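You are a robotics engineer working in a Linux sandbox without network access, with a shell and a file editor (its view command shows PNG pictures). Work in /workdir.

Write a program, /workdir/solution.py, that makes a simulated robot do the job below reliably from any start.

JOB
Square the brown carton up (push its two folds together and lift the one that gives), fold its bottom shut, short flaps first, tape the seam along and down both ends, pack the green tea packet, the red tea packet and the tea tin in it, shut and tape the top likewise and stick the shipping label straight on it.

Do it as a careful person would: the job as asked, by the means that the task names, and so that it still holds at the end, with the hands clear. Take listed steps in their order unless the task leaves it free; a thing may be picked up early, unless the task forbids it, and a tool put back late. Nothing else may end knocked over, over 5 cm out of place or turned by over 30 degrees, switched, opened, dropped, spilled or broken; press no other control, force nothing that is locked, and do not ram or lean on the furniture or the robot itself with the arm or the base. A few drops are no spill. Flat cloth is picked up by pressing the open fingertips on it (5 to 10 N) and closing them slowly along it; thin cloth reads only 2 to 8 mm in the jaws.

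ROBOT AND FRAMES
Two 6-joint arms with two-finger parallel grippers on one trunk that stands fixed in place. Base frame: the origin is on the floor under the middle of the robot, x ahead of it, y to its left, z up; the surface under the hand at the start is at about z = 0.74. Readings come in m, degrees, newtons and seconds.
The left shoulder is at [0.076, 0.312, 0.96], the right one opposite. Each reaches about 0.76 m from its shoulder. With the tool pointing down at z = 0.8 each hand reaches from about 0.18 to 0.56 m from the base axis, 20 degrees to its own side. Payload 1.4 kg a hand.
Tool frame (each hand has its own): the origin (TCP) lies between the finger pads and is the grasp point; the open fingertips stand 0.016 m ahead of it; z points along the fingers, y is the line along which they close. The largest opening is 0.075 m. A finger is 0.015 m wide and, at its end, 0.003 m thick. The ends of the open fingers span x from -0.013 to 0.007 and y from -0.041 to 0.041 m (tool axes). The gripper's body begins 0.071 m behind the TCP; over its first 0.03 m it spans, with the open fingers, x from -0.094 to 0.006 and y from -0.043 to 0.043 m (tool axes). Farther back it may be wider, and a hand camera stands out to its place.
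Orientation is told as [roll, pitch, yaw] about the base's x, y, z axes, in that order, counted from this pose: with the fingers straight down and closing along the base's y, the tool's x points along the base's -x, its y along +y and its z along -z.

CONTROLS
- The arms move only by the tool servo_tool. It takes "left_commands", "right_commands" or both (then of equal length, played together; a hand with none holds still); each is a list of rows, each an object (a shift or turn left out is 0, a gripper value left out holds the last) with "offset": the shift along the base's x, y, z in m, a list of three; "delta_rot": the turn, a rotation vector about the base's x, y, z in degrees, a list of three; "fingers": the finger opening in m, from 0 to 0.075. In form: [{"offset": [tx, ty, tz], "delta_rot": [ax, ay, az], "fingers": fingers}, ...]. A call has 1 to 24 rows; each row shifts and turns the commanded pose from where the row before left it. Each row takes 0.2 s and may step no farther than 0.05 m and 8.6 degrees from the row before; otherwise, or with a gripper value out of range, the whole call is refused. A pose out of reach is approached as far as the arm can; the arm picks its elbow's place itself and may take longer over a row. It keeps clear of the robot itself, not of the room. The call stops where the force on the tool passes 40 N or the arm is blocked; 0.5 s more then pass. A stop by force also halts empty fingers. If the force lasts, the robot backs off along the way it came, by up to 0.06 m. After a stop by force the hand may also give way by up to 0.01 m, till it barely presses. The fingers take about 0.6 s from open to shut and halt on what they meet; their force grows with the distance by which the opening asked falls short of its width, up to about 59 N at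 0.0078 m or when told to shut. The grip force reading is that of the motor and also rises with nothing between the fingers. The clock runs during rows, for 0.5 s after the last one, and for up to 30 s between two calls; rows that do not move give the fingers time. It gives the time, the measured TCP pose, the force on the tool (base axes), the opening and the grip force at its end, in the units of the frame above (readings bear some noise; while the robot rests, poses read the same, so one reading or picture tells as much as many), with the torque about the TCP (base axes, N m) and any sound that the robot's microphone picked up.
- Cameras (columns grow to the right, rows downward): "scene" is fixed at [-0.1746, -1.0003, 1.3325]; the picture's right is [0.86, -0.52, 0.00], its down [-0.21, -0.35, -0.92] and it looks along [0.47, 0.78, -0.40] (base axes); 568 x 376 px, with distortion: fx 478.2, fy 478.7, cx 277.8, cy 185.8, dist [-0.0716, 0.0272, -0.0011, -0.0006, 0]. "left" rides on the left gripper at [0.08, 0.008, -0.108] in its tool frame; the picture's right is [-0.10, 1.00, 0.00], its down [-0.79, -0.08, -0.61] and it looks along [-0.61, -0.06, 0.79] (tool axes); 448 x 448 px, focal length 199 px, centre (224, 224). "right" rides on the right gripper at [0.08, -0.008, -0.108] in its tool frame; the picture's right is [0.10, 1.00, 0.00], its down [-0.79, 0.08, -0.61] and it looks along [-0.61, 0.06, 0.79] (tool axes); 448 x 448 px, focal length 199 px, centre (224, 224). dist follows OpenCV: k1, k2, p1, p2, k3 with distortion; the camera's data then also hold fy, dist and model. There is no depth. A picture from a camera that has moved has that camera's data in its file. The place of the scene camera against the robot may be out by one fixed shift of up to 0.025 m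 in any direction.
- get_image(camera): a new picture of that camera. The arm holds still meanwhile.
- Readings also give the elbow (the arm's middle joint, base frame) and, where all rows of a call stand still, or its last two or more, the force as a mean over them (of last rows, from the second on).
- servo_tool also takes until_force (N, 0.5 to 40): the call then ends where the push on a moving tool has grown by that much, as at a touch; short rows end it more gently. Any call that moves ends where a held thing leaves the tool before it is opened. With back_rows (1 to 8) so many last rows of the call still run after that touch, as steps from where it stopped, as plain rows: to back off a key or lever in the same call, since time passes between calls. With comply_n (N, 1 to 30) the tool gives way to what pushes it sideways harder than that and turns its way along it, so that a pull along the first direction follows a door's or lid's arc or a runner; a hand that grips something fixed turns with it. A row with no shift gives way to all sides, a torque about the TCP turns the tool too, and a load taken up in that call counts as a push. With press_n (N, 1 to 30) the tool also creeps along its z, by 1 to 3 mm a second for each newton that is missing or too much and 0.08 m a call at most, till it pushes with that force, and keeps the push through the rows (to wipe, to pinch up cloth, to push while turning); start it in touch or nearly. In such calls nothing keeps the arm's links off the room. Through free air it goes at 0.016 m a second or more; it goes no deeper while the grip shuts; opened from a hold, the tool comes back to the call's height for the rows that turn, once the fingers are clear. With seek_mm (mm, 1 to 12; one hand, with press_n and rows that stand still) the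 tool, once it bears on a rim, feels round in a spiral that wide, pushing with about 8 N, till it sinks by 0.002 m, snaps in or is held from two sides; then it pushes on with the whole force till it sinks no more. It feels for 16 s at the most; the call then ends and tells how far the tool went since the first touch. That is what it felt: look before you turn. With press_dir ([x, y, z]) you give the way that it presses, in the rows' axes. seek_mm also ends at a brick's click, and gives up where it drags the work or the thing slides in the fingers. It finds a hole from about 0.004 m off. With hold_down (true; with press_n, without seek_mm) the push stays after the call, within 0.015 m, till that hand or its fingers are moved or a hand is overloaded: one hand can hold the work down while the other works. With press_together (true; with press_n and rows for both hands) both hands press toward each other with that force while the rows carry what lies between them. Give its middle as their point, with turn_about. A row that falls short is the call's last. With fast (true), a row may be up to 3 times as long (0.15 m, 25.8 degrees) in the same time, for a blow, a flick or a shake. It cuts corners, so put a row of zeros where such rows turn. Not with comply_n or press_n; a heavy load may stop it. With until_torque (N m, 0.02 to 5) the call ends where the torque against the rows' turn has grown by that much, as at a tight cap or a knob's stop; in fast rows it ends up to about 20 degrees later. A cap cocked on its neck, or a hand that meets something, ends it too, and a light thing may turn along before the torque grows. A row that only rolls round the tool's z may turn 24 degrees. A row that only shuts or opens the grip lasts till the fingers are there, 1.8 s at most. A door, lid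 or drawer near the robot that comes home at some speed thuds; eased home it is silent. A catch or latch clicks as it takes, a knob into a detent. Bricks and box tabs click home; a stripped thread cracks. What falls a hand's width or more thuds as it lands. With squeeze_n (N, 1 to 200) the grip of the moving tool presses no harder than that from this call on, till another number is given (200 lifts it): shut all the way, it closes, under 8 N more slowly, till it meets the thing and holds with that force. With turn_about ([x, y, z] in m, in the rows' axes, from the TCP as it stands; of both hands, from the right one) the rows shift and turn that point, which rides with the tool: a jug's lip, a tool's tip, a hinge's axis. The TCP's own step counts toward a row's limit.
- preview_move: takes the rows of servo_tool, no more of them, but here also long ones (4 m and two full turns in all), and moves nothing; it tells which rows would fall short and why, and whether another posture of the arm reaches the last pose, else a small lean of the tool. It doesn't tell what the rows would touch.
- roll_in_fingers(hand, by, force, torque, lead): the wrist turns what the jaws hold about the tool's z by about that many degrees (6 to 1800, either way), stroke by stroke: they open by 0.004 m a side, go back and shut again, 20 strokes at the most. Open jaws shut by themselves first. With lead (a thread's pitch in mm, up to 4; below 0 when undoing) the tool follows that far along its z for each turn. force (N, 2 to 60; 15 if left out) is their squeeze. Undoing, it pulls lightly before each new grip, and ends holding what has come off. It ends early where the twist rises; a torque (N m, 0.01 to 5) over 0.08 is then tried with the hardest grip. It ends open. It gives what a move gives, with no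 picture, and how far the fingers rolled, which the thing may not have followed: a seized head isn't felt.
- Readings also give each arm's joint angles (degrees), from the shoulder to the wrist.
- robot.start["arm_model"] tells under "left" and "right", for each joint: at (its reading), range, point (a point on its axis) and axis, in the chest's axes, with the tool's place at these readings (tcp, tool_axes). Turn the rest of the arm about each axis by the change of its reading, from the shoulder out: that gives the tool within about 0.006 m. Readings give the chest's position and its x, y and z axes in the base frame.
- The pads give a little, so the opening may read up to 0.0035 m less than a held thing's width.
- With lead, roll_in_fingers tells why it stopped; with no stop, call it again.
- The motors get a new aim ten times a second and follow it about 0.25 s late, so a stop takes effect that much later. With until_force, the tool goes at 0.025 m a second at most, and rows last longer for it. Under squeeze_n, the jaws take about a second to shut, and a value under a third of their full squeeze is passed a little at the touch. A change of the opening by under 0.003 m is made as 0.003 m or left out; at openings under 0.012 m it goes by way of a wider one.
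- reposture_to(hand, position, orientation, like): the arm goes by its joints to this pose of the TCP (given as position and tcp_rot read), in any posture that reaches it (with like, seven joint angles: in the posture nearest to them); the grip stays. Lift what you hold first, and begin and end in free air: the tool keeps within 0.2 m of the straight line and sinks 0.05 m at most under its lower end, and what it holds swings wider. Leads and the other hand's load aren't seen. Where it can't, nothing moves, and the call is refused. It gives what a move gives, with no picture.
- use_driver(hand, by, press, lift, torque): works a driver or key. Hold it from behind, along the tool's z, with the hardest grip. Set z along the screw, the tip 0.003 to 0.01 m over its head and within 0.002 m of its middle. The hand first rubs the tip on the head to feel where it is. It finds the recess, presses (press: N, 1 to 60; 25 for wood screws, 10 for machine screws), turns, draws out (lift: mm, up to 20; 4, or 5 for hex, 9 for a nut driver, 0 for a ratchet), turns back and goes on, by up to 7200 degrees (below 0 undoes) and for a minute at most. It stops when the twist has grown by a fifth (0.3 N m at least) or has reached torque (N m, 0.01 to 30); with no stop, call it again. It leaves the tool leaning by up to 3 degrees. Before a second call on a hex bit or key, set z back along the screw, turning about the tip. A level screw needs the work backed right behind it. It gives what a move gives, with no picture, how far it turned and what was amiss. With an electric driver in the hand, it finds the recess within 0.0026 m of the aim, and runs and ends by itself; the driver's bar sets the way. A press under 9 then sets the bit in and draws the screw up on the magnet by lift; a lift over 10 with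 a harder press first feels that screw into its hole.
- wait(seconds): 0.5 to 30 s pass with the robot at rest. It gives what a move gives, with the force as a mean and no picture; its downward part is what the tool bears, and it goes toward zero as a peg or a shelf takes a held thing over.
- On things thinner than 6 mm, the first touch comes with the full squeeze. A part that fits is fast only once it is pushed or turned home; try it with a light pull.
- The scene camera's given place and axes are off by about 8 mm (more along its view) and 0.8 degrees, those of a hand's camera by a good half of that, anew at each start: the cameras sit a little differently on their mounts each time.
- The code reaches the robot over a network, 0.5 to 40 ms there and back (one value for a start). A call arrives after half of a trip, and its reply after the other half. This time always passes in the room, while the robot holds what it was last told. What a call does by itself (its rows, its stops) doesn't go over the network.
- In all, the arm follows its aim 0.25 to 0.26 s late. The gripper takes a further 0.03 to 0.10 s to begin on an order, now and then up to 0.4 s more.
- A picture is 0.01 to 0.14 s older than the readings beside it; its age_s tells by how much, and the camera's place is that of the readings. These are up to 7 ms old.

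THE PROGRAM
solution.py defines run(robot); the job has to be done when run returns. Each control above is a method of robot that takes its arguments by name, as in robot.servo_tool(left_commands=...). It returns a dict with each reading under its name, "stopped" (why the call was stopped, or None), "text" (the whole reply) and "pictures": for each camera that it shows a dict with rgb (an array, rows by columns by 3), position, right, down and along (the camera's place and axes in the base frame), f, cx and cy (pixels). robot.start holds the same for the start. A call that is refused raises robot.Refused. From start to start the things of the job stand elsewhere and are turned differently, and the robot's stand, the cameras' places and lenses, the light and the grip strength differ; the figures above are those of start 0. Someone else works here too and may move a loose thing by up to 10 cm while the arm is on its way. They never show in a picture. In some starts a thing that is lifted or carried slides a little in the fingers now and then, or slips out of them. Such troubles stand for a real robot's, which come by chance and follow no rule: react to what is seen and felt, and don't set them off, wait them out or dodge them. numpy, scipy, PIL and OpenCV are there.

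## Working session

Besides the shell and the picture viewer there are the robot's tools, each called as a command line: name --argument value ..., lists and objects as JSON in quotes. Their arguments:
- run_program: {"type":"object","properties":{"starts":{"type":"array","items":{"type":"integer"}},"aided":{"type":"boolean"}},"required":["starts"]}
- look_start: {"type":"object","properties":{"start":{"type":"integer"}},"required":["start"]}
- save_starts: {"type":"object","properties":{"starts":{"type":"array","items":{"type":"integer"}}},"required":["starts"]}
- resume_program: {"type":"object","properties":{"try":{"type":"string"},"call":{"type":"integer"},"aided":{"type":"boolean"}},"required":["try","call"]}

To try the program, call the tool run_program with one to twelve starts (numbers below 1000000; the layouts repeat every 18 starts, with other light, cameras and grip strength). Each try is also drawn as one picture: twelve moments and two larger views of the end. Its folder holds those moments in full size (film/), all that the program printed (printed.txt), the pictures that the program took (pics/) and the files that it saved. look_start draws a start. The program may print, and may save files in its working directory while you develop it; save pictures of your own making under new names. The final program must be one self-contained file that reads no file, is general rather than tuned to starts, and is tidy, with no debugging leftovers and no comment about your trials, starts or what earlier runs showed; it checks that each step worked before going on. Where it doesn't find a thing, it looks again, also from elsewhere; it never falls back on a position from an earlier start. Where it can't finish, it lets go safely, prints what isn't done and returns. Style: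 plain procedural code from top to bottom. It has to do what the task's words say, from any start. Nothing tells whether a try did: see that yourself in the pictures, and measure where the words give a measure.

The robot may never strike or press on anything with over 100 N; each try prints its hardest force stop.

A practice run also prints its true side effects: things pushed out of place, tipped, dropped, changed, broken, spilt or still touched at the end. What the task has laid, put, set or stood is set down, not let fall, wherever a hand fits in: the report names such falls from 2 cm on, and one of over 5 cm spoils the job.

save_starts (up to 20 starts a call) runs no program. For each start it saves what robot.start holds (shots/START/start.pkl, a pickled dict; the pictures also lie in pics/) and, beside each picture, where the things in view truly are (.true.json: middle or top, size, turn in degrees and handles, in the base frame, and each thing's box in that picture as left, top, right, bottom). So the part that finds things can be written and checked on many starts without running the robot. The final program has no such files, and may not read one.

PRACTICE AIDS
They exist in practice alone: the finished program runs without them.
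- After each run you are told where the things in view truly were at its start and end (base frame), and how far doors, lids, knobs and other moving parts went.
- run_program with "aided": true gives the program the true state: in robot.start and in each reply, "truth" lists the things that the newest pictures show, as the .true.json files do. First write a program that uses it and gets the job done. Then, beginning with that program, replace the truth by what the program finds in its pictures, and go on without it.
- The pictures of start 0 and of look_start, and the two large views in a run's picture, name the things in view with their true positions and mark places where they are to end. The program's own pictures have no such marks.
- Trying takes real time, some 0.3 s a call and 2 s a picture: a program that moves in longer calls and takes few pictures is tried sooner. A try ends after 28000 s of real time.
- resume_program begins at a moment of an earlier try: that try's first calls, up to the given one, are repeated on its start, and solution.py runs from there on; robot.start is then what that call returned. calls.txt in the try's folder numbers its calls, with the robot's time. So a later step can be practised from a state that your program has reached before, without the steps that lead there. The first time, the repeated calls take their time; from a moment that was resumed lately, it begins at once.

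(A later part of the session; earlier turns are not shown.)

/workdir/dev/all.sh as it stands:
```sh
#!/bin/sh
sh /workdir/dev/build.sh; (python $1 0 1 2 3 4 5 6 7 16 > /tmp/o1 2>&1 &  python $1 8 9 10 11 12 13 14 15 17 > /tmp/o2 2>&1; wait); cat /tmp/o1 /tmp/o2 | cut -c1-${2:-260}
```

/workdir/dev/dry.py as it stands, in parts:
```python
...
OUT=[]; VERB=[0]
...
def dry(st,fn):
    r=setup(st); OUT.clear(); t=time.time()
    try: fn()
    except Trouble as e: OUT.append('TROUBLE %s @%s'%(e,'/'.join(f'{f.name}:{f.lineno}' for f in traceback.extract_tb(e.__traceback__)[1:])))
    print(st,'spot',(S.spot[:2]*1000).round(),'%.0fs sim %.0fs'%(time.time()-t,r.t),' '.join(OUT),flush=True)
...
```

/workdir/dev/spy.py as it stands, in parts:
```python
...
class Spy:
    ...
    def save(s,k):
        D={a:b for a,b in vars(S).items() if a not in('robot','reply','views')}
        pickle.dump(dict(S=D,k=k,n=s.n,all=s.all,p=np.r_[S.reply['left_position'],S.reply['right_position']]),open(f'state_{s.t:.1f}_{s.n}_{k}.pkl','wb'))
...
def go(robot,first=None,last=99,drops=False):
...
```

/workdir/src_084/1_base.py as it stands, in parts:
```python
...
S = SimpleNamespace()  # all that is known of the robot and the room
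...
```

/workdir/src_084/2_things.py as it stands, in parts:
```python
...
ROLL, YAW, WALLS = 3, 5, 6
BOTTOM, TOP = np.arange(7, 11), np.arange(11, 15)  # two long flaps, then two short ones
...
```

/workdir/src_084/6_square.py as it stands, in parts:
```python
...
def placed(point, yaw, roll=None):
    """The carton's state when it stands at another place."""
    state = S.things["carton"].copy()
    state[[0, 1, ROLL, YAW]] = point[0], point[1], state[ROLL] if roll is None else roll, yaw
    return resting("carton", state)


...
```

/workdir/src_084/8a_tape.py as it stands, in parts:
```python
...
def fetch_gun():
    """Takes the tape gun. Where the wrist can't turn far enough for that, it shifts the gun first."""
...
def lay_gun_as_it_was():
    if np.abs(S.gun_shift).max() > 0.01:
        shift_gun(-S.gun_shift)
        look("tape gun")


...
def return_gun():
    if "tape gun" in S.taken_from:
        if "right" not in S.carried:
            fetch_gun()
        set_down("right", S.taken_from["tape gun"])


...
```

```bash
cd /workdir; cat src/6_square.py
```

```text
# ---------------------------------------------------------------- squaring the carton up

ANY_WAY = [15 * X, 15 * Y, 30 * Z]  # the leeway of a hand that works with its shut fingertips
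SET = 0.62  # the share of a bend that a fold keeps


def carton_axes():
    along = swing(X, Y, S.things["carton"][YAW])
    return S.things["carton"][:3].copy(), along, np.cross(along, Z)


def placed(point, yaw, roll=None):
    """The carton's state when it stands at another place."""
    state = S.things["carton"].copy()
    state[[0, 1, ROLL, YAW]] = point[0], point[1], state[ROLL] if roll is None else roll, yaw
    return resting("carton", state)


def lying(walls, slide=0):
    """The state of the carton on its side at another angle of the walls, its lowest wall slid along."""
    state, along = S.things["carton"].copy(), carton_axes()[1]
    state[:3] += WIDTH / 2 * (swing(-along, Z, walls) - swing(-along, Z, state[WALLS])) + slide * along
    state[WALLS] = walls
    return resting("carton", state)


def drag_flat(goal):
    """Slides the flat carton under the fingertips of both hands to a place, square to the robot."""
    def pressing(state, rise, force):
        along, middle = swing(X, Y, state[YAW]), np.r_[state[:2], TABLE + 0.012 + rise]
        places = dict(left=(0.08 + 0.05 * far) * along - 0.035 * far * np.cross(along, Z), right=-0.08 * along)
        return {hand: Aim(middle + places[hand], leaning(along, -side * 20, 12, side * 15), force, 0)
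                for hand, side in SIDES.items()} | dict(carton=state)

    def plan():
        start, end = S.things["carton"].copy(), placed(goal, 90)
        return [pressing(start, 0.07, 0 * Z), pressing(start, 0.01, 0 * Z), pressing(start, 0, -5 * Z),
                pressing(end, 0, 2 * unit(end - start)[:3] * [1, 1, 0] - 5 * Z), pressing(end, 0, -4 * Z), pressing(end, 0.06, 0 * Z)]

    far = ramp(np.linalg.norm(S.things["carton"][:2] - FEET["left"][:2]), 0.74, 0.8)
    _, near, down, slide, rest, away = approach(plan, dict.fromkeys(SIDES, ANY_WAY))
    move(near)
    settle(*SIDES)
    move(down, slide, step=0.01)
    trim(SIDES, 0.8, Z)
    move(rest)
    move(away)


def stopping(walls, push, slide=0, lift=0):
    """The left fingertips stop the carton at its left fold. Also gives its right fold and the push there."""
    state, along = lying(walls, slide), carton_axes()[1]
    half = WIDTH / 2 * swing(-along, Z, walls) - LENGTH / 2 * along
    foot = (state[:3] - half + 0.003 * along) * [1, 1, 0] + (TABLE + 0.002 + lift) * Z
    force = push * unit(half) if lift else 0.7 * push * (unit(half) @ along) * along - 5 * Z
    left = Aim(foot, leaning(along, np.interp(walls, [82, 87], [-26, -42]), 8, 20), force, 0)
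    return dict(left=left, carton=state), state[:3] + half + lift / 2 * Z, -push * unit(half)


def push_at(walls):
    return np.interp(walls, [10, 15, 22, 30, 45, 60, 82], [26, 19, 15, 13, 11, 9, 7])


def squeezing(walls, push, drop):
    """The shut right fingertips reach below the right fold and push it toward the left one."""
    (moment, fold, force), along = stopping(walls, push), carton_axes()[1]
    lean, drop = walls / 3, drop + 0.0001 * walls
    tip = fold - drop * Z + (drop * np.tan(np.radians(lean - 8)) - 0.003 - CARD * walls / 90) * along
    return dict(moment, right=Aim(tip, leaning(along, lean, 8, -15), force, 0))


def cradling(walls, push, slide=0, lift=0):
    """The right fold lies in the open right jaws: one finger is beside it, the other on the upper wall."""
    (moment, fold, force), along = stopping(walls, push, slide, lift), carton_axes()[1]
    axes = leaning(along, 18, 10, -8)
    drop = 0.07 * axes[2, 1] - CARD
    tip = fold - drop * Z + (drop * np.tan(np.radians(min(18, 90 - walls))) - CARD) * along
    return dict(moment, right=Aim(tip + 0.035 * axes[:, 1], axes, force, 0.07))


def beside_folds(moment):
    """The moments in which the hands come down beside the two folds."""
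    left, right, along = moment["left"], moment["right"], carton_axes()[1]
    return [dict(left=Aim(left.point + 0.005 * along + rise * Z, left.axes, down * Z, 0),
                 right=right._replace(point=right.point - 0.012 * along - rise * right.axes[:, 2] + 0.004 * Z * (right.opening > 0)))
            for rise, down in ((0.07, 0), (0.014, 0), (0, -6))]


def come_down(plan, leeway):
    """Sets the hands beside the folds. The carton will slide up to the left one, so it is noted there."""
    _, near, down, *_ = approach(plan, leeway)
    move(near)
    settle(*SIDES)
    move(down, step=0.005)
    along, height = carton_axes()[1], down["right"].point[2]
    S.things["carton"][:3] += along * (0.005 + (where("left")[0] - down["left"].point) @ along)
    # Where the right fingertips have met the table, they go on higher up, or they would stick there.
    lift = np.clip(where("right")[0][2] - height, 0, 0.005) * (height < TABLE + 0.005) * Z
    S.aim["right"] = shifted("right", lift)
    trim(["right"])
    return [dict(moment, right=moment["right"]._replace(point=moment["right"].point + lift)) for moment in plan()[3:]]


def break_open():
    """Pushes the two folds together and lifts the right one, so that the carton stays a little open."""
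    walls = S.things["carton"][WALLS] if S.things["carton"][WALLS] > 5 else 2
    drop = min(WIDTH * np.sin(np.radians(walls)) + 0.001, 0.015)
    stages = [(2 + push / 7, push) for push in (4, 10, 16, 21, 26, 29, 31)] if walls == 2 else [(walls, 4), (walls, 10)]
    stages += [(angle, push_at(angle)) for angle in (10, 15, 22, 30, 45, 60, 72, 82) if angle > walls]
    for moment in come_down(lambda: beside_folds(squeezing(walls, 0, drop)) + [squeezing(*stage, drop) for stage in stages],
                            {"left": [6 * X, 12 * Y, 15 * Z], "right": [20 * Y, 30 * Z]}):
        move(moment, step=0.01, stoppable=True)
        reached, along = moment["carton"][WALLS], carton_axes()[1]
        if abs((where("right")[0] - moment["right"].point) @ along) > 0.035:
            break
        trim(["right"], 0.7, along if reached < 25 else swing(-along, Z, reached))
    move(*[dict(right=squeezing(angle, 0, 0.02)["right"], carton=lying(angle)) for angle in (70, 55, 40, 25, 15) if angle < reached],
         dict(right=squeezing(min(reached, 15), -3, drop)["right"], carton=lying(min(reached, 15))), step=0.015)
    move(dict(left=shifted("left", 0.008 * Y + 0.004 * Z), right=shifted("right", -0.025 * Y)))
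    withdraw(SIDES, 0.07)


def crease():
    """Raises the walls beyond square and holds them there, so that they spring back to square."""
    def raise_walls(moments, lifted=False):
        for moment in moments:
            move(moment, step=0.012)
            trim(["right"], 0.7, swing(-along, Z, moment["carton"][WALLS]))
            if lifted:
                trim(["left"], 0.8, along)

    def bearing_down(angle, press):
        moment = cradling(angle, 0)
        return dict(right=moment["right"]._replace(force=along - press * Z), carton=moment["carton"])

    walls = S.things["carton"][WALLS]
    angles = [angle for angle in (22, 30, 45, 60, 72, 82) if angle > walls]
    leeway = {"left": ANY_WAY, "right": [20 * Y]}
    rising = come_down(lambda: beside_folds(cradling(walls, 0)) + [cradling(walls, 3)] + [cradling(angle, push_at(angle)) for angle in angles], leeway)
    along = carton_axes()[1]
    raise_walls(rising)

    # The left hand has to lean out of the wall's way, so the carton slides off the tea's board first.
    # Where the arm is too short for much of that, the hand pushes higher up, over the tea.
    reach = np.linalg.norm([S.aim["left"].point[0], S.left_end] - FEET["left"][:2])
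    gap, lift = (np.interp(reach, [0.54, 0.59], ends) for ends in ([0.11, 0.065], [0.012, 0.025]))
    slide = min(S.left_end - gap - S.aim["left"].point[1], 0)
    sliding = [cradling(82, 6, share * slide, lift) for share in (0, 0, 0.3, 0.6)]
    beyond = [cradling(angle, 6, share * slide, lift) for angle, share in ((84, 0.8), (87, 1), (93, 1), (99, 1))]
    for moments in (sliding, beyond):
        turn_hands(moments, leeway)
        raise_walls(moments, True)

    move(bearing_down(101, 18))
    move(dict(left=shifted("left", 0.01 * along + 0.003 * Z)))
    withdraw(["left"], 0.05)
    park("left")
    peak = np.clip(walls + (93 - walls) / SET, 102, 135)
    move(*[bearing_down(angle, press) for angle, press in zip(np.linspace(101, peak, 4)[1:], (15, 13, 13))], step=0.008)
    wait(50)
    S.bias["right"] *= 0.5
    move(*[bearing_down(angle, 3) for angle in np.linspace(peak, 92, 5)[1:]], step=0.008)
    move(dict(right=shifted("right", 0.025 * Z - 0.015 * along), carton=lying(90)))
    park("right")
    wait(8)


def look_at_walls():
    look("carton", [lying(angle) for angle in range(2, 125, 8)])


def open_a_little():
    look_at_walls()
    goal = np.array([min(S.spot[0], max(0.42, S.near + 0.045)), S.right_end + 0.023 + (LENGTH + WIDTH) / 2, 0])
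    for _ in range(3):
        miss = np.abs(S.things["carton"][[0, 1, YAW]] - [*goal[:2], 90])
        if S.things["carton"][WALLS] > 12 or np.all(miss < [0.025, 0.008, 4]):
            break
        drag_flat(goal)
        look("carton")
    if S.things["carton"][WALLS] < 15:
        break_open()
        look_at_walls()
    if S.things["carton"][WALLS] < 15:
        raise Trouble("the carton stays flat")


def square_up():
    if S.attempt:
        wait(10)
        open_a_little()
    if S.things["carton"][WALLS] < 82:
        crease()
        look_at_walls()
    if not 82 <= S.things["carton"][WALLS] < 105:
        raise Trouble("the carton is not square")
```

```bash
cd /workdir; cat src/7_fold.py; cat dev/dry.py
```

```text
# ---------------------------------------------------------------- turning and folding the carton

def pinching(state, hold, gap, push, lean, rise=0):
    """The shut fingertips of both hands are at the same point of the two short walls."""
    axes, moment = axes_of(state), dict(carton=state)
    for hand, side in SIDES.items():
        point = state[:3] + axes @ (hold + side * np.array([LENGTH / 2 + CARD / 2 + gap, -0.003, 0])) + rise * Z
        moment[hand] = Aim(point, turn(lean * axes[:, 0]) @ pointing(90, state[YAW] - 90 - side * 35, 0), -side * push * axes[:, 0], 0)
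    return moment


def carrying(goal, hold, push):
    """The moments of taking the carton to a new state.

    Held off its middle, it swings most of a quarter turn; rolling the hands to and fro then leaves it level."""
    start = S.things["carton"].copy()
    goal = np.r_[goal[:WALLS], start[WALLS:]]
    shares = np.linspace(0, 1, 7)[1:]
    states = [resting("carton", start + share * (goal - start)) for share in shares]
    first, last = (state[:3] + axes_of(state) @ hold for state in (start, goal))
    swings = goal[ROLL] != start[ROLL]
    top = np.r_[last[:2], max(state[2] + (axes_of(state) @ hold)[2] for state in states) + (0.015 if swings else 0.003)]
    moments = [pinching(start, hold, 0.018 + 0.32 * rise, 0, 35 + 100 * rise, rise) for rise in (0.1, 0.07, 0.04, 0)]
    moments += [pinching(start, hold, 0, force, 35) for force in (0.5, push)]
    for share, state in zip(shares, states):
        state[:3] = first + share * (top - first) - axes_of(state) @ hold
        moments.append(pinching(state, hold, 0, push, 35))
    moments += [pinching(states[-1], hold, 0, push, lean) for lean in (80, 60, 65) if swings]
    lean = 65 if swings else 35
    moments += [pinching(goal, hold, 0, push, lean, 0.005 * swings), pinching(goal, hold, 0.025, 0, lean, 0.005 * swings)]
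    return moments + [pinching(goal, hold, 0.04, 0, (lean + 45) / 2, 0.042), pinching(goal, hold, 0.055, 0, 45, 0.08)]


def carry(goal, hold, push):
    leeway = ANY_WAY if goal[ROLL] == S.things["carton"][ROLL] else [15 * X, 15 * Y, 10 * Z]
    beside, touch, pinch, *way, down, loose, _, away = approach(lambda: carrying(goal, hold, push), dict.fromkeys(SIDES, leeway))[3:]
    move(beside)
    settle(*SIDES)
    for moments in filter(None, ([touch], [pinch], way[:2], way[2:4], way[4:6], way[6:7], way[7:])):
        move(*moments, step=0.008)
        along = axes_of(S.things["carton"])[:, 0]
        if sum(side * (S.aim[hand].point - where(hand)[0]) @ along for hand, side in SIDES.items()) > 0.012:
            raise Trouble("the carton slipped from between the hands")
        trim(SIDES, 0.6, along)
    move(down, step=0.006)
    move(loose, step=0.008)
    move(away)


def turn_over(roll, place, yaw):
    """Tumbles the carton away from the robot, quarter by quarter, till it has this roll."""
    for _ in range(6):
        state = S.things["carton"]
        latest = np.ceil(state[ROLL] / 90) * 90
        look("carton", [placed(state, state[YAW], angle) for angle in (latest, latest - 90)])
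        state, across = S.things["carton"], carton_axes()[2]
        if state[ROLL] == roll:
            return bring(place, yaw)
        if state[ROLL] == 90 and state[WALLS] < 72:
            square_up()
            continue
        hold = -0.035 * across if state[ROLL] % 180 else -0.05 * across - 0.011 * Z
        carry(placed(place, yaw, state[ROLL] + 90), hold @ axes_of(state), 5)
    raise Trouble("the carton does not turn over")


def astride(state, rise, opening=None):
    """Each hand's fingers reach down on both sides of a short bottom flap."""
    moment = dict(carton=state)
    for hand, flap in zip(SIDES, solids_of("carton", state)[7::3]):
        moment[hand] = Aim(flap.centre + (0.02 + rise) * Z, pointing(45, heading(flap.axes[:, 0]), 0), 0 * Z, opening)
    return moment


def straighten():
    """Takes the skewed standing carton by two flaps and bends it the other way, so that it springs back to square."""
    def plan():
        state, walls = S.things["carton"].copy(), S.things["carton"][WALLS]
        bent = [skewed(angle, 0.5) for angle in np.linspace(walls, walls + (90 - walls) / SET, 5)[1:]]
        return ([astride(state, rise, 0.04) for rise in (0.075, 0.04, 0)] + [astride(state, 0, 0) for state in bent]
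                + [astride(skewed(90, 0.5), 0), astride(skewed(90, 0.5), 0.07, 0.03)])

    _, near, down, *bending, square, away = approach(plan, dict.fromkeys(SIDES, [8 * Y]))
    move(near)
    settle(*SIDES)
    move(down, step=0.01)
    play({hand: [S.joints[hand]] * 6 for hand in SIDES}, dict.fromkeys(SIDES, [0] * 6))
    for moment in bending + bending[-1:] * 2:
        move(moment, step=0.008)
        trim(SIDES, 0.6)
    wait(15)
    S.bias = {hand: 0.3 * bias for hand, bias in S.bias.items()}
    move(square, step=0.008)
    play({hand: [S.joints[hand]] * 4 for hand in SIDES}, dict.fromkeys(SIDES, [0.03] * 4))
    move(away, step=0.015)


def bring(place, yaw):
    """Shifts the standing carton to a place and a turn, unless it is there."""
    for _ in range(6):
        look("carton")
        state = S.things["carton"]
        if abs(state[WALLS] - 90) > 6 and state[BOTTOM[:2]].max() < 15:
            straighten()
        elif np.any(np.abs(state[[0, 1, YAW]] - [*place[:2], yaw]) > [0.018, 0.018, 6]):
            carry(placed(place, yaw), 0.02 * Z @ axes_of(state), 4 if state[ROLL] == 180 else 6)
        else:
            return
    raise Trouble("the carton does not go to its place")


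def upper_flaps():
    """The near and the far long flap, then the short ones."""
    return BOTTOM if S.things["carton"][ROLL] == 180 else TOP[[1, 0, 2, 3]]


def with_flaps(flaps, angle):
    state = S.things["carton"].copy()
    state[flaps] = angle
    return state


def fold(plan, leeway, bearing=None):
    """Folds flaps by a plan, holds them at the deepest and lets them rise again.

    Gives False, with the hands clear, where a flap did not follow."""
    _, beside, *moments = approach(plan, leeway)
    deepest = np.argmax([moment["carton"][upper_flaps()].sum() for moment in moments])
    move(beside)
    settle(*SIDES)
    for moment in moments[:deepest + 1] + [moments[deepest]] * 2:
        move(moment, step=0.012)
        if any(lag(hand) > (0.022 if moment[hand].force.any() else 0.035) for hand in SIDES):
            back_off()
            return False
        for hand in SIDES:
            trim([hand], 0.6, bearing if moment[hand].force.any() else None)
    wait(15)
    S.bias = {hand: 0.5 * bias for hand, bias in S.bias.items()}
    move(*moments[deepest + 1:], step=0.012)
    return True


def check_flaps(folded, flaps, expected, least):
    look("carton", [with_flaps(flaps, expected * folded)], flaps)
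    if not folded or S.things["carton"][flaps].min() < least:
        raise Trouble("a flap stands up again")


def on_short_flaps(angle, reach, gap=0, push=0):
    """Each hand's shut fingertips are on one of the upper short flaps."""
    centre, along, _ = carton_axes()
    moment = dict(carton=with_flaps(upper_flaps()[2:], angle))
    for hand, side in SIDES.items():
        out, normal = side * along, swing(side * along, Z, angle)
        point = centre + SHORT_HINGE * Z + LENGTH / 2 * out + reach * swing(Z, -out, angle) + (0.0045 + gap) * normal
        moment[hand] = Aim(point, turn(-20 * along) @ pointing(32, heading(-out), -side * 10), -push * normal, 0)
    return moment


def fold_short_flaps():
    """Folds the short flaps on into the carton, so that they spring back to nearly level."""
    def plan():
        stages = ([(0, 0.075, 0.05), (0, 0.058, 0.015)] + [(angle, 0.056, 0, min(1 + angle / 12, 4.5)) for angle in range(0, 129, 16)]
                  + [(110, 0.05, 0, 2), (90, 0.05), (70, 0.05), (60, 0.05, 0.02), (0, 0.11, 0.02)])
        return [on_short_flaps(*stage) for stage in stages]

    if S.attempt:
        bring(S.spot, 90)
    check_flaps(fold(plan, dict.fromkeys(SIDES, [15 * X, 6 * Y, 30 * Z])), upper_flaps()[2:], 80, 65)


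def spanning(ahead, rise, push=0):
    """Each finger of the open right hand is on a short flap, or both are on the near long flap."""
    centre, along, across = carton_axes()
    return Aim(centre + ahead * across + (SHORT_HINGE + rise) * Z, leaning(along, 0, 18, 0), -push * Z, OPEN)


def on_edge(hand, angle, rise=0, back=0):
    """The side of the shut fingers bears down on a long flap's edge, so that the carton keeps its stand.

    Drawn back, their tips are on the flap's face, out of the other flap's way."""
    (centre, along, across), side = carton_axes(), SIDES[hand]
    edge = centre + LONG_HINGE * Z + side * (0.078 * along - (WIDTH + CARD) / 2 * across) + (FLAP - back) * swing(Z, side * across, angle)
    force = np.interp(angle, [0, 15, 35], [1, 2, 0]) * side * across - (np.interp(angle, [25, 66], [9, 5.5]) + 70 * back) * Z
    axes = pointing(76 + 4 * side, heading(across) - 40 * side, 0)
    beyond = np.interp(angle, [20, 60], [0.021 - 0.005 * side, 0.016]) * (back == 0)
    return Aim(edge + rise * Z + axes @ [-0.008, 0, beyond], axes, force * (rise == 0), 0)


def fold_long_flaps():
    """Folds the near long flap while the right hand keeps the short ones down, which would block it; then the far one.

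    In between, the right hand holds the near flap while the left one steps back from its edge."""
    def moment(near, far, short, left, right):
        return dict(left=left, right=right, carton=with_flaps(upper_flaps(), [near, far, short, short]))

    def angles(first):
        return np.linspace(first, 91, int(91 - first) // 10 + 2)

    def plan():
        near, far = S.things["carton"][upper_flaps()[:2]]
        ahead, holding, stepped_back = 0.022 * (far < 15), spanning(-0.022, 0.008, 8), on_edge("left", 91, 0, 0.02)
        above = spanning(ahead, 0.12)
        down = spanning(ahead, -0.005, 3) if far < 15 else above
        crossing = (spanning(ahead, 0.025 if far < 15 else 0.1), spanning(-0.022, 0.025), spanning(-0.022, 0.009), holding)
        change = ([(on_edge("left", 91), right) for right in crossing]
                  + [(left, holding) for left in (on_edge("left", 91, 0.017), on_edge("left", 91, 0.017, 0.02), stepped_back)]
                  + [(stepped_back, right) for right in (spanning(-0.022, 0.12), on_edge("right", far, 0.04), on_edge("right", far, 0.005))])
        return ([moment(near, far, 80, on_edge("left", near, 0.04), above),
                 moment(near, far, 80, on_edge("left", near, 0.012), spanning(ahead, 0.035) if far < 15 else above),
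                 moment(near, far, 90, on_edge("left", near, 0.003), down)]
                + [moment(angle, far, 90, on_edge("left", angle), down) for angle in angles(near)]
                + [moment(91, far, 90, *hands) for hands in change]
                + [moment(91, angle, 90, stepped_back, on_edge("right", angle)) for angle in angles(far)]
                + [moment(angle, angle, 88, on_edge("left", angle, rise, 0.02), on_edge("right", angle, rise))
                   for angle, rise in ((70, 0.003), (53, 0.008), (53, 0.05))])

    if S.attempt:
        look("carton", flaps=upper_flaps()[:2])
        bring(S.spot, 90)
    check_flaps(fold(plan, dict.fromkeys(SIDES, [12 * X, 3 * Y]), Z), upper_flaps()[:2], 53, 45)
    S.things["carton"][upper_flaps()[2:]] = 88


"""dry run: dry.py first last layouts..."""
import sys,time,copy,traceback; sys.path.insert(0,'/workdir/dev')
from fake import *
L=pickle.load(open('/workdir/dev/layouts_old.pkl','rb'))
OUT=[]; VERB=[0]
def setup(st):
    vars(S).clear(); r=Fake(st); begin(r); D=copy.deepcopy(L[st])
    for k in('things','calibration','information'): setattr(S,k,D[k])
    g=S.things['tape gun']; g[:3]+=axes_of(g)@[0.228,-0.036,0]; g[2]=GUN_HEIGHT; lay_out(); S.attempt=0
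    for h in SIDES:
        q=np.array([SIDES[h]*15,-25,105,60,90,0.]); r.P[h]=list(arm(h,q,NOMINAL)[1:])
    S.reply=r.rep()
    for h in SIDES: resume_from_reading(h)
    return r
def who(): return '/'.join(f.name for f in traceback.extract_stack() if f.filename.endswith('main.py') and f.name not in('play','move','approach','follow','travel','do','turn_hands'))
def look2(name,guesses=(),flaps=(),within=0):
    S.views=[]
    if len(guesses)==1: S.things[name]=guesses[0].copy()
    return True
M.look=look2
_hold=M.hold
def hold2(hand,name,*a):
    S.robot.w[hand]=GRIPPED[name]; return _hold(hand,name,*a)
M.hold=hold2
M.loaded=lambda h,j,f:j
_adapt=M.adapt
def adapt2(*a,**k):
    r=_adapt(*a,**k)
    if who().split('/')[-1]!='adapt' and (r[0]>3 or VERB[0]): OUT.append('%s:c%.0f'%(who().split('/')[-1],r[0]))
    return r
M.adapt=adapt2
_play=M.play
def play2(paths,openings,**o):
    for h,p in paths.items():
        p=np.array(p); b=arm_balls(h,p); sp=np.minimum(p-LOWEST,HIGHEST-p).min()
        n=HAND_BALLS
        gap=clearance(np.concatenate([b[:,TIP_BALLS:n],b[:,-LINK_BALLS:]],1),room(['carton'])).min()
        ob=arm_balls(OTHER[h],np.array(paths.get(OTHER[h],[read_joints(OTHER[h])])))
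        g2=arms_gap(b,ob).min()
        g3=clearance(b[:,:-LINK_BALLS],ROBOT_BODY[:1]).min()
        if g3<0.003: OUT.append('PLINTH %s:%s %.0f'%(who().split('/')[-1],h[0],g3*1000))
        if (sp<1 or gap<0.001 or g2<0.001) and not (OUT and OUT[-1].startswith('%s:%s['%(who().split('/')[-1],h[0]))): OUT.append('%s:%s[sp%.0f room%.0f arm%.0f]'%(who().split('/')[-1],h[0],sp,gap*1000,g2*1000))
    return _play(paths,openings,**o)
M.play=play2
_sw=M.set_within_reach
def sw2(name):
    _sw(name); OUT.append('RELAY%s'%(S.things[name][[0,1,5]]*[1000,1000,1]).round())
M.set_within_reach=sw2
def dry(st,fn):
    r=setup(st); OUT.clear(); t=time.time()
    try: fn()
    except Trouble as e: OUT.append('TROUBLE %s @%s'%(e,'/'.join(f'{f.name}:{f.lineno}' for f in traceback.extract_tb(e.__traceback__)[1:])))
    print(st,'spot',(S.spot[:2]*1000).round(),'%.0fs sim %.0fs'%(time.time()-t,r.t),' '.join(OUT),flush=True)
def explain(moments,tools):
    out=[]
    for k,m in enumerate(moments):
        cs=solids_of('carton',m.get('carton')); balls={}
        for h in SIDES:
            if h in m and h in tools:
                p,f=tools[h]; ax=m[h].axes@f.T; j,sp=solve(h,m[h].point-ax@p,ax)
                op=[mm[h].opening for mm in moments[:k+1] if h in mm and mm[h].opening is not None]
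                b=balls[h]=arm_balls(h,j,op[-1] if op else None); n=HAND_BALLS; o=[]
                if sp<5: o.append('sp%.0f(j%d)'%(sp,np.argmin(np.minimum(j-LOWEST,HIGHEST-j))))
                names={**{n_:solids_of(n_) for n_ in S.things if n_!='carton' and n_ not in S.carried.values()},'carton':cs,'room':room(list(S.things))}
                for nm,so in names.items():
                    g=clearance(b[TIP_BALLS:n],so); g2=clearance(b[-LINK_BALLS:],so).min()-0.01
                    if g.min()<0.004: o.append('%s%.0f(b%d)'%(nm[:6],g.min()*1000,g.argmin()+TIP_BALLS))
                    if g2<0.004: o.append('arm-%s%.0f'%(nm[:6],g2*1000))
                if len(balls)==2 and arms_gap(*balls.values())<0.003: o.append("hands%.0f"%(1000*arms_gap(*balls.values())))
                if o: out.append('%d%s:%s'%(k,h[0],','.join(o)))
    return ' '.join(out)
def adapt3(moments,*a,**k):
    r=_adapt(moments,*a,**k)
    if (r[0]>3 or VERB[0]) and 'turn_hands' in [f.name for f in traceback.extract_stack()]: OUT.append('%s:c%.0f{%s}'%(who().split('/')[-1],r[0],explain(moments,r[1]) if r[0]>6 else ''))
    return r
M.adapt=adapt3
_rt=M.roll_tape
def rt2(way,b):
    _rt(way,b); S.heard='snap' if way[0] in CUTTING else 'rip'; return S.heard
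M.roll_tape=rt2
```

```bash
cd /workdir; grep -n "get_image" runs/084_start147/calls.txt | awk '{print $1,$2}' | sed 's/^[0-9]*://' | awk '{printf "%s@%s ",$1,$2}'; echo; ls runs/084_start147/pics | grep png | sort -n | tr '\n' ' '; echo; grep -n "gun" runs/083_start130/notes.txt | tail -30 | cut -c1-200
```

```text
1@0.1 2@0.1 3@0.1 7@7.3 8@7.3 11@11.2 15@18.5 19@26.9 22@32.3 25@37.9 29@46.5 32@52.9 36@62.7 39@67.5 42@72.2 44@77.3 46@108.4 47@108.5 52@120.9 53@120.9 54@120.9 63@130.1 64@130.1 65@130.1 69@137.4 70@137.5 71@137.5 96@165.9 97@165.9 98@166.0 102@173.6 103@173.6 104@173.6 136@273.8 137@273.8 139@276.8 140@276.9 144@286.7 145@286.7 146@286.7 161@309.6 162@309.7 163@309.7 165@312.0 166@312.0 167@312.0 171@320.4 172@320.4 173@320.4 187@334.6 188@334.6 189@334.7 193@348.6 194@348.6 195@348.6 214@383.9 215@383.9 216@383.9 218@389.2 219@389.3 220@389.3 222@393.5 223@393.6 224@393.6 
000_left.png 000_right.png 000_scene.png 001_scene.png 002_left.png 003_right.png 008_right.png 009_scene.png 012_right.png 017_right.png 022_right.png 026_right.png 030_right.png 035_left.png 039_left.png 044_left.png 048_left.png 052_left.png 055_scene.png 058_scene.png 059_right.png 065_scene.png 066_left.png 067_right.png 077_scene.png 078_left.png 079_right.png 084_scene.png 085_left.png 086_right.png 114_scene.png 115_left.png 116_right.png 120_scene.png 121_left.png 122_right.png 160_scene.png 161_right.png 163_scene.png 164_right.png 168_scene.png 169_left.png 170_right.png 186_scene.png 187_left.png 188_right.png 190_scene.png 191_left.png 192_right.png 196_scene.png 197_left.png 198_right.png 212_scene.png 213_left.png 214_right.png 218_scene.png 219_left.png 220_right.png 240_scene.png 241_left.png 242_right.png 244_scene.png 245_left.png 246_right.png 248_scene.png 249_left.png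 250_right.png 
7:[330 555s]   look tape gun 2.7 s 0.66 (731 -753 778) r0 p0 y1.2 TRUE ? cpu0
9:[334 561s]   look tape gun 1.5 sr 0.53 (742 -751 777) r0 p0 y1.7 TRUE (584 -704 777) y1.0 t0 h[ 491. -722.  777.] cpu1
11:[350 579s]   look tape gun 1.2 sr 0.39 (669 -672 775) r0 p0 y9.3 TRUE (509 -645 777) y8.0 t0 h[ 418. -675.  777.] cpu1
12:[354 584s]   look tape gun 1.0 sr 0.53 (667 -673 775) r0 p0 y9.1 TRUE (509 -645 777) y8.0 t0 h[ 418. -675.  777.] cpu1
14:[370 601s]   look tape gun 1.1 sr 0.34 (613 -607 773) r0 p0 y18.4 TRUE (458 -603 776) y19.0 t10 h[ 375. -649.  784.] cpu1
15:[375 613s]   look tape gun 0.8 sr 0.36 (617 -604 771) r0 p0 y19.5 TRUE (458 -603 776) y19.0 t10 h[ 375. -649.  784.] cpu1
17:[392 641s]   grip tape gun [192.  33.  59.] (555 -465 955) r81 p65 y-65.4 TRUE (551 -450 1105) y-65.0 t87 h[ 526. -403. 1184.]
30:[447 725s]   look gun board 2.0 sr 0.65 (585 -716 739) r0 p0 y0.3 TRUE ? cpu1
31:[447 725s]   grip tape gun [170.  27.  76.] (591 -607 821) r1 p7 y20.9 TRUE (442 -606 841) y18.0 t3 h[ 359. -652.  846.]
```

```bash
cd /workdir; python - <<'E'
from PIL import Image
r='runs/084_start147/pics/'
ns=['160_scene','168_scene','186_scene','190_scene','196_scene','212_scene']
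out=Image.new('RGB',(568*3,376*2))
for i,n in enumerate(ns):
    im=Image.open(r+n+'.png').convert('RGB'); print(im.size); out.paste(im,(568*(i%3),376*(i//3)))
out.save('/tmp/a.png')
E
cat > dev/d9.py <<'E'
import sys; sys.path.insert(0,'/workdir/dev')
from dry import *
_sg=M.shift_gun
def sg(change):
    OUT.append('SHIFT%s'%(change[[0,1,5]]*[1000,1000,1]).round()); _sg(change)
M.shift_gun=sg
def f():
    S.things['carton'][WALLS]=90; S.things['carton']=placed(S.taping_spot,122,180); S.things['carton'][BOTTOM]=90
    OUT.append('gun%s'%(S.things['tape gun'][[0,1,5]]*[1000,1000,1]).round())
    M.fetch_gun(); M.return_gun(); OUT.append('|'); M.fetch_gun(); M.return_gun(); OUT.append('|'); M.lay_gun_as_it_was()
for st in map(int,sys.argv[1:]): dry(st,f)
E
time sh dev/all.sh dev/d9.py 420; sed -n 147,164p runs/084_start147/calls.txt
```

```text
(568, 376)
(568, 376)
(568, 376)
(568, 376)
(568, 376)
(568, 376)
0 spot [420. -96.] 2s sim 86s gun[ 639. -534.    9.] SHIFT[ 3. 34. 15.] | | SHIFT[ -3. -34. -15.]
1 spot [ 420. -197.] 2s sim 86s gun[ 574. -650.   -1.] SHIFT[ 9. 33. 15.] | | SHIFT[ -9. -33. -15.]
2 spot [420. -93.] 2s sim 87s gun[ 589. -540.   -2.] SHIFT[11. 66. 30.] | | SHIFT[-11. -66. -30.]
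3 spot [ 420. -186.] 2s sim 86s gun[ 589. -633.    5.] SHIFT[ 6. 33. 15.] | | SHIFT[ -6. -33. -15.]
4 spot [ 480. -297.] 3s sim 109s gun[ 735. -748.    1.] SHIFT[-69.  64.   5.] take:c10{4r:tape g1(b6)} grip:r[sp19 room-4 arm577] SHIFT[-44.  69.  15.] | | SHIFT[ 113. -132.  -20.] take:c9{} grip:r[sp43 room-3 arm574]
5 spot [ 420. -103.] 2s sim 88s gun[ 652. -536.    4.] SHIFT[ 3. 67. 30.] | | SHIFT[ -3. -67. -30.]
6 spot [ 420. -246.] 2s sim 87s gun[ 581. -687.   -1.] SHIFT[ 9. 33. 15.] | | SHIFT[ -9. -33. -15.]
7 spot [ 370. -141.] 2s sim 86s gun[ 526. -595.    2.] SHIFT[ 7. 33. 15.] | | SHIFT[ -7. -33. -15.]
16 spot [414. -97.] 2s sim 86s gun[ 571. -542.    6.] SHIFT[ 5. 33. 15.] | | SHIFT[ -5. -33. -15.]
8 spot [ 420. -103.] 2s sim 86s gun[ 633. -548.    2.] SHIFT[ 7. 56. 25.] | | SHIFT[ -7. -56. -25.]
9 spot [ 425. -229.] 2s sim 87s gun[ 689. -632.    8.] SHIFT[-22.  49.  15.] | | SHIFT[ 22. -49. -15.]
10 spot [ 412. -166.] 2s sim 86s gun[ 561. -621.   -5.] SHIFT[13. 43. 20.] | | SHIFT[-13. -43. -20.]
11 spot [ 424. -148.] 2s sim 88s gun[ 686. -601.   -2.] SHIFT[-17.  79.  30.] | | SHIFT[ 17. -79. -30.]
12 spot [ 420. -195.] 2s sim 86s gun[ 595. -639.    1.] SHIFT[ 8. 33. 15.] | | SHIFT[ -8. -33. -15.]
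13 spot [ 382. -191.] 2s sim 85s gun[ 539. -652.   -0.] SHIFT[ 7. 22. 10.] | | SHIFT[ -7. -22. -10.]
14 spot [ 439. -161.] 2s sim 88s gun[ 674. -601.   -2.] SHIFT[10. 66. 30.] | | SHIFT[-10. -66. -30.]
15 spot [ 420. -143.] 2s sim 86s gun[ 592. -589.    6.] SHIFT[ 5. 33. 15.] | | SHIFT[ -5. -33. -15.]
17 spot [ 419. -111.] 2s sim 86s gun[ 573. -551.   -2.] SHIFT[11. 55. 25.] | | SHIFT[-11. -55. -25.]
147 289.3 s servo_tool
148 290.1 s servo_tool
149 290.8 s servo_tool
150 291.6 s servo_tool
151 292.8 s servo_tool
152 293.7 s servo_tool
153 295.8 s servo_tool
154 298.0 s servo_tool
155 300.1 s servo_tool
156 303.6 s servo_tool
157 305.4 s servo_tool
158 307.0 s servo_tool
159 308.6 s servo_tool
160 309.6 s wait
161 309.6 s get_image
162 309.7 s get_image
163 309.7 s get_image
164 311.9 s wait
real	0m18.332s
user	0m34.572s
sys	0m0.206s
```

View /tmp/a.png

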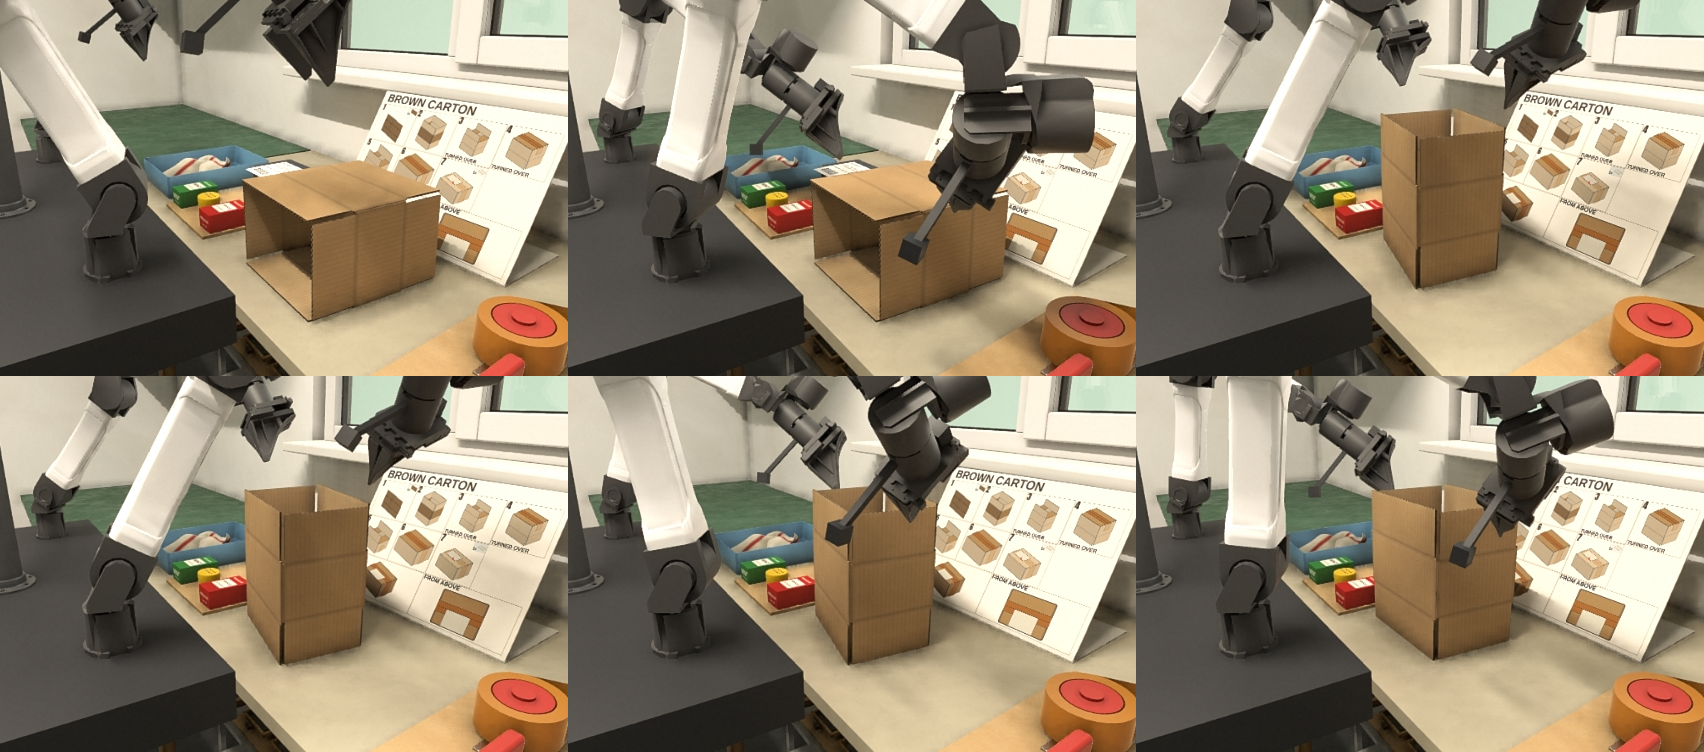

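```bash
cd /workdir; sed -n '120,200p' dev/spy.py; cat dev/cfg* 2>/dev/null | head; cat runs/084_start147/pics/186_right.json 2>/dev/null | head -c 600; cat runs/084_start147/pics/188_right.json | head -c 800
```

```text
                    rows=paths[hand]; k=max(1,int(rng.uniform(0.1,0.3 if name=='tape gun' else 0.55)*len(rows))); rows=rows[:k+3]; M.play=_play
                    _play({hand:rows},{hand:[None]*k+[0.075]*(len(rows)-k)}); raise StopIteration
                M.play=play2
                try: f(hand,way,opening)
                except StopIteration: pass
            else: M.grip(hand,0.075)
            M.grip(hand,0)
        finally: M.check_grips=cg
        spy.note('INJECTED',name,how); S.opening[hand]=0.05; cg()
    M.follow=follow2
    wrap_fn('fit_anywhere',lambda r,dt,views,name,place: spy.note('  anywhere',name,'%.2f %.1f'%(r[0],r[1]*1000),fmt(r[2]),'cpu%.0f'%dt))
    g=M.fit_anywhere
    def keep(views,name,place):
        if 'tipped' not in name: pickle.dump(dict(S={a:b for a,b in vars(S).items() if a not in('robot','reply','views')},views=[slim(v) for v in views],a=(name,place),truth=spy.truth),open(f'look_any{spy.n}.pkl','wb'))
        return g(views,name,place)
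    M.fit_anywhere=keep
    wrap_fn('find_again',lambda r,dt,name: spy.note('  FOUND',r,fmt(S.things[r]),'TRUE',spy.true(r)))
def go(robot,first=None,last=99,drops=False):
    spy=Spy(robot); k0=0
    if spy.t>0:
        p=np.r_[robot.start['left_position'],robot.start['right_position']]; best=(9,None,None)
        for f in sorted(glob.glob('/workdir/runs/*/state_*.pkl')):
            if abs(float(os.path.basename(f).split('_')[1])-spy.t)<3:
                D=pickle.load(open(f,'rb')); e=np.abs(D['p']-p).max()
                if e<=best[0]: best=(e,f,D)
        assert best[0]<0.004,best[:2]
        D=best[2]; vars(S).update(D['S']); S.robot,S.reply=spy,robot.start; vars(S).setdefault('taken_from',{}); vars(S).setdefault('taped',False); vars(S).setdefault('slots',[]); k0=D['k']; spy.n=D['n']; spy.all={**D['all'],**spy.all}; spy.note('resumed',best[1])
    else: begin(spy)
    instrument(spy); instrument2(spy)
    if drops: inject(spy)
    M.print=lambda *a:(spy.note('PRINT',*a),print(*a))
    for k,(name,step) in enumerate(STEPS):
        if k<(k0 if first is None else first) or k>last: continue
        spy.note('=== step',k,name)
        try: ok=do(name,step)
        except Exception: spy.note(traceback.format_exc()); raise
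        if not ok: spy.note('FAILED'); break
        S.reply=spy.wait(seconds=0.5); spy.save(k+1)
    spy.get_image(camera='scene'); spy.note('end',spy.true('carton'))
{"position": [0.3481, -0.3924, 1.0974], "right": [-0.2268, 0.8314, 0.5073], "down": [0.5878, -0.2985, 0.7518], "along": [0.7765, 0.4688, -0.4211], "f": 198.6, "cx": 224.0, "cy": 224.0, "age_s": 0.042}
```

```bash
cd /workdir; cat > solution.py <<'E'
import sys; sys.path.insert(0,'/workdir/dev')
import spy
def run(robot): spy.go(robot,last=3)
E
```

```text
(no output)
```

run_program --starts '[147,144]' --aided true

```text
start 147: the program ran to its end; ended at 317 s after 173 calls; force stops 0; side effects: none; picture: runs/085_start147/film.png
truly, at the start (base frame, m): tea packet middle [0.346, 0.146, 0.768], turned -90.0 degrees; brown carton inside top [0.353, -0.206, 0.818], turned -82.0 degrees; tea packet middle [0.346, -0.016, 0.768], turned -90.0 degrees; tea tin middle [0.346, 0.065, 0.768], turned -90.0 degrees; shipping label middle [0.516, 0.065, 0.823], turned -90.0 degrees; brown carton left bottom flap middle [0.309, -0.182, 0.748], turned to 0.0 degrees (shut 90.0, open 0.0); brown carton front bottom flap middle [0.31, -0.212, 0.742], turned to 0.0 degrees (shut 90.0, open 0.0); brown carton left wall middle [0.393, -0.17, 0.748], turned to 2.0 degrees (shut 90.0, open 0.0); brown carton left top flap middle [0.478, -0.159, 0.748], turned to 0.0 degrees (shut 90.0, open 0.0); brown carton front top flap middle [0.486, -0.188, 0.742], turned to 0.0 degrees (shut 90.0, open 0.0); tea towel middle [0.429, 0.296, 0.768], its own corners [[0.437, 0.395, 0.749], [0.537, 0.353, 0.745], [0.493, 0.296, 0.775], [0.313, 0.304, 0.745]], 17% lying open; brown carton back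 bottom flap middle [0.33, -0.361, 0.751], turned to 0.0 degrees (shut 90.0, open 0.0); washing tub middle [0.446, 0.315, 0.77], turned -90.0 degrees; brown carton back wall middle [0.418, -0.348, 0.751], turned to 178.0 degrees (shut 90.0, open 0.0); brown carton right bottom flap middle [0.338, -0.39, 0.744], turned to -0.0 degrees (shut 90.0, open 0.0); parts board middle [0.446, 0.065, 0.744], turned -90.0 degrees
truly, at the end (base frame, m): brown carton middle [0.343, -0.194, 0.866], turned -95.0 degrees; tea packet middle [0.346, 0.146, 0.768], turned -90.0 degrees; tea packet middle [0.346, -0.016, 0.768], turned -90.0 degrees; tea tin middle [0.346, 0.065, 0.768], turned -90.0 degrees; shipping label middle [0.516, 0.065, 0.823], turned -90.0 degrees; brown carton right bottom flap middle [0.411, -0.301, 0.951], turned to 0.0 degrees (shut 90.0, open 0.0); brown carton left bottom flap middle [0.428, -0.088, 0.951], turned to -0.0 degrees (shut 90.0, open 0.0); brown carton left wall middle [0.428, -0.088, 0.866], turned to 94.9 degrees (shut 90.0, open 0.0); brown carton right wall middle [0.411, -0.301, 0.866], turned to 94.9 degrees (shut 90.0, open 0.0); brown carton front bottom flap middle [0.343, -0.194, 0.955], turned to 0.1 degrees (shut 90.0, open 0.0); brown carton back bottom flap middle [0.496, -0.194, 0.955], turned to 0.0 degrees (shut 90.0, open 0.0); brown carton left top flap middle [0.428, -0.088, 0.782], turned to -0.0 degrees (shut 90.0, open 0.0); brown carton right top flap middle [0.411, -0.301, 0.782], turned to 0.0 degrees (shut 90.0, open 0.0); label feeder middle [0.542, 0.065, 0.785], turned -90.0 degrees; parts board middle [0.446, 0.065, 0.744], turned -90.0 degrees; brown carton front top flap middle [0.343, -0.194, 0.778],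 turned to 0.1 degrees (shut 90.0, open 0.0)
truly, parts that move: brown carton left bottom flap turns from 90 (shut) to 0 (open) degrees: 0 at the start, 0 to 0 on the way, -0 at the end; brown carton front bottom flap turns from 90 (shut) to 0 (open) degrees: 0 at the start, 0 to 0.1 on the way, 0.1 at the end; brown carton left wall turns from 90 (shut) to 0 (open) degrees: 2 at the start, 2 to 135.1 on the way, 94.9 at the end; brown carton left top flap turns from 90 (shut) to 0 (open) degrees: 0 at the start, 0 to 0 on the way, -0 at the end; brown carton front top flap turns from 90 (shut) to 0 (open) degrees: 0 at the start, 0 to 0.1 on the way, 0.1 at the end; brown carton back bottom flap turns from 90 (shut) to 0 (open) degrees: 0 at the start, 0 to 0 on the way, 0 at the end; brown carton back wall turns from 90 (shut) to 0 (open) degrees: 178 at the start, 45 to 178 on the way, 85.1 at the end; brown carton right bottom flap turns from 90 (shut) to 0 (open) degrees: -0 at the start, -0 to -0 on the way, 0 at the end

start 144: the program ran to its end; ended at 319 s after 167 calls; force stops 0; side effects: none; picture: runs/085_start144/film.png
truly, at the start (base frame, m): brown carton middle [0.43, -0.141, 0.742], turned -91.0 degrees; tea packet middle [0.379, 0.246, 0.768], turned -91.0 degrees; brown carton inside top [0.385, -0.141, 0.818], turned -91.0 degrees; tea packet middle [0.376, 0.084, 0.768], turned -91.0 degrees; tea tin middle [0.378, 0.165, 0.768], turned -91.0 degrees; shipping label middle [0.548, 0.162, 0.823], turned -91.0 degrees; brown carton left bottom flap middle [0.345, -0.11, 0.748], turned to 0.0 degrees (shut 90.0, open 0.0); brown carton front bottom flap middle [0.341, -0.14, 0.742], turned to 0.0 degrees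 (shut 90.0, open 0.0); parts board middle [0.478, 0.163, 0.744], turned -91.0 degrees; brown carton left wall middle [0.43, -0.111, 0.748], turned to 2.0 degrees (shut 90.0, open 0.0); label feeder middle [0.574, 0.161, 0.785], turned -91.0 degrees; brown carton back bottom flap middle [0.339, -0.29, 0.751], turned to 0.0 degrees (shut 90.0, open 0.0); tea towel middle [0.479, 0.396, 0.768], its own corners [[0.487, 0.495, 0.749], [0.587, 0.452, 0.745], [0.543, 0.396, 0.775], [0.363, 0.404, 0.745]], 17% lying open; brown carton left top flap middle [0.515, -0.113, 0.748], turned to 0.0 degrees (shut 90.0, open 0.0); brown carton right bottom flap middle [0.342, -0.32, 0.744], turned to -0.0 degrees (shut 90.0, open 0.0); washing tub middle [0.496, 0.415, 0.77], turned -90.0 degrees
truly, at the end (base frame, m): brown carton middle [0.344, -0.1, 0.866], turned -90.0 degrees; tea packet middle [0.379, 0.246, 0.768], turned -91.0 degrees; tea packet middle [0.376, 0.086, 0.768], turned -89.0 degrees; tea tin middle [0.378, 0.165, 0.768], turned -91.0 degrees; shipping label middle [0.548, 0.162, 0.823], turned -91.0 degrees; brown carton left bottom flap middle [0.42, 0.009, 0.951], turned to -0.0 degrees (shut 90.0, open 0.0); brown carton right bottom flap middle [0.421, -0.205, 0.951], turned to 0.1 degrees (shut 90.0, open 0.0); brown carton left wall middle [0.42, 0.009, 0.866], turned to 90.9 degrees (shut 90.0, open 0.0); brown carton right wall middle [0.421, -0.205, 0.866], turned to 90.9 degrees (shut 90.0, open 0.0); brown carton front bottom flap middle [0.344, -0.1, 0.955], turned to 0.1 degrees (shut 90.0, open 0.0); brown carton back bottom flap middle [0.498, -0.097, 0.955], turned to 0.0 degrees (shut 90.0, open 0.0); brown carton left top flap middle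 [0.42, 0.009, 0.782], turned to -0.0 degrees (shut 90.0, open 0.0); brown carton right top flap middle [0.421, -0.205, 0.782], turned to 0.1 degrees (shut 90.0, open 0.0); parts board middle [0.478, 0.163, 0.744], turned -91.0 degrees; label feeder middle [0.574, 0.161, 0.785], turned -91.0 degrees; brown carton front top flap middle [0.344, -0.1, 0.778], turned to 0.2 degrees (shut 90.0, open 0.0)
truly, parts that move: brown carton left bottom flap turns from 90 (shut) to 0 (open) degrees: 0 at the start, 0 to 0 on the way, -0 at the end; brown carton front bottom flap turns from 90 (shut) to 0 (open) degrees: 0 at the start, 0 to 0.1 on the way, 0.1 at the end; brown carton left wall turns from 90 (shut) to 0 (open) degrees: 2 at the start, 2 to 135.1 on the way, 90.9 at the end; brown carton back bottom flap turns from 90 (shut) to 0 (open) degrees: 0 at the start, 0 to 0 on the way, 0 at the end; brown carton left top flap turns from 90 (shut) to 0 (open) degrees: 0 at the start, 0 to 0 on the way, -0 at the end; brown carton right bottom flap turns from 90 (shut) to 0 (open) degrees: -0 at the start, -0 to 0.1 on the way, 0.1 at the end; brown carton front top flap turns from 90 (shut) to 0 (open) degrees: 0 at the start, 0 to 0.2 on the way, 0.2 at the end; brown carton back wall turns from 90 (shut) to 0 (open) degrees: 178 at the start, 45 to 178 on the way, 89.1 at the end
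```

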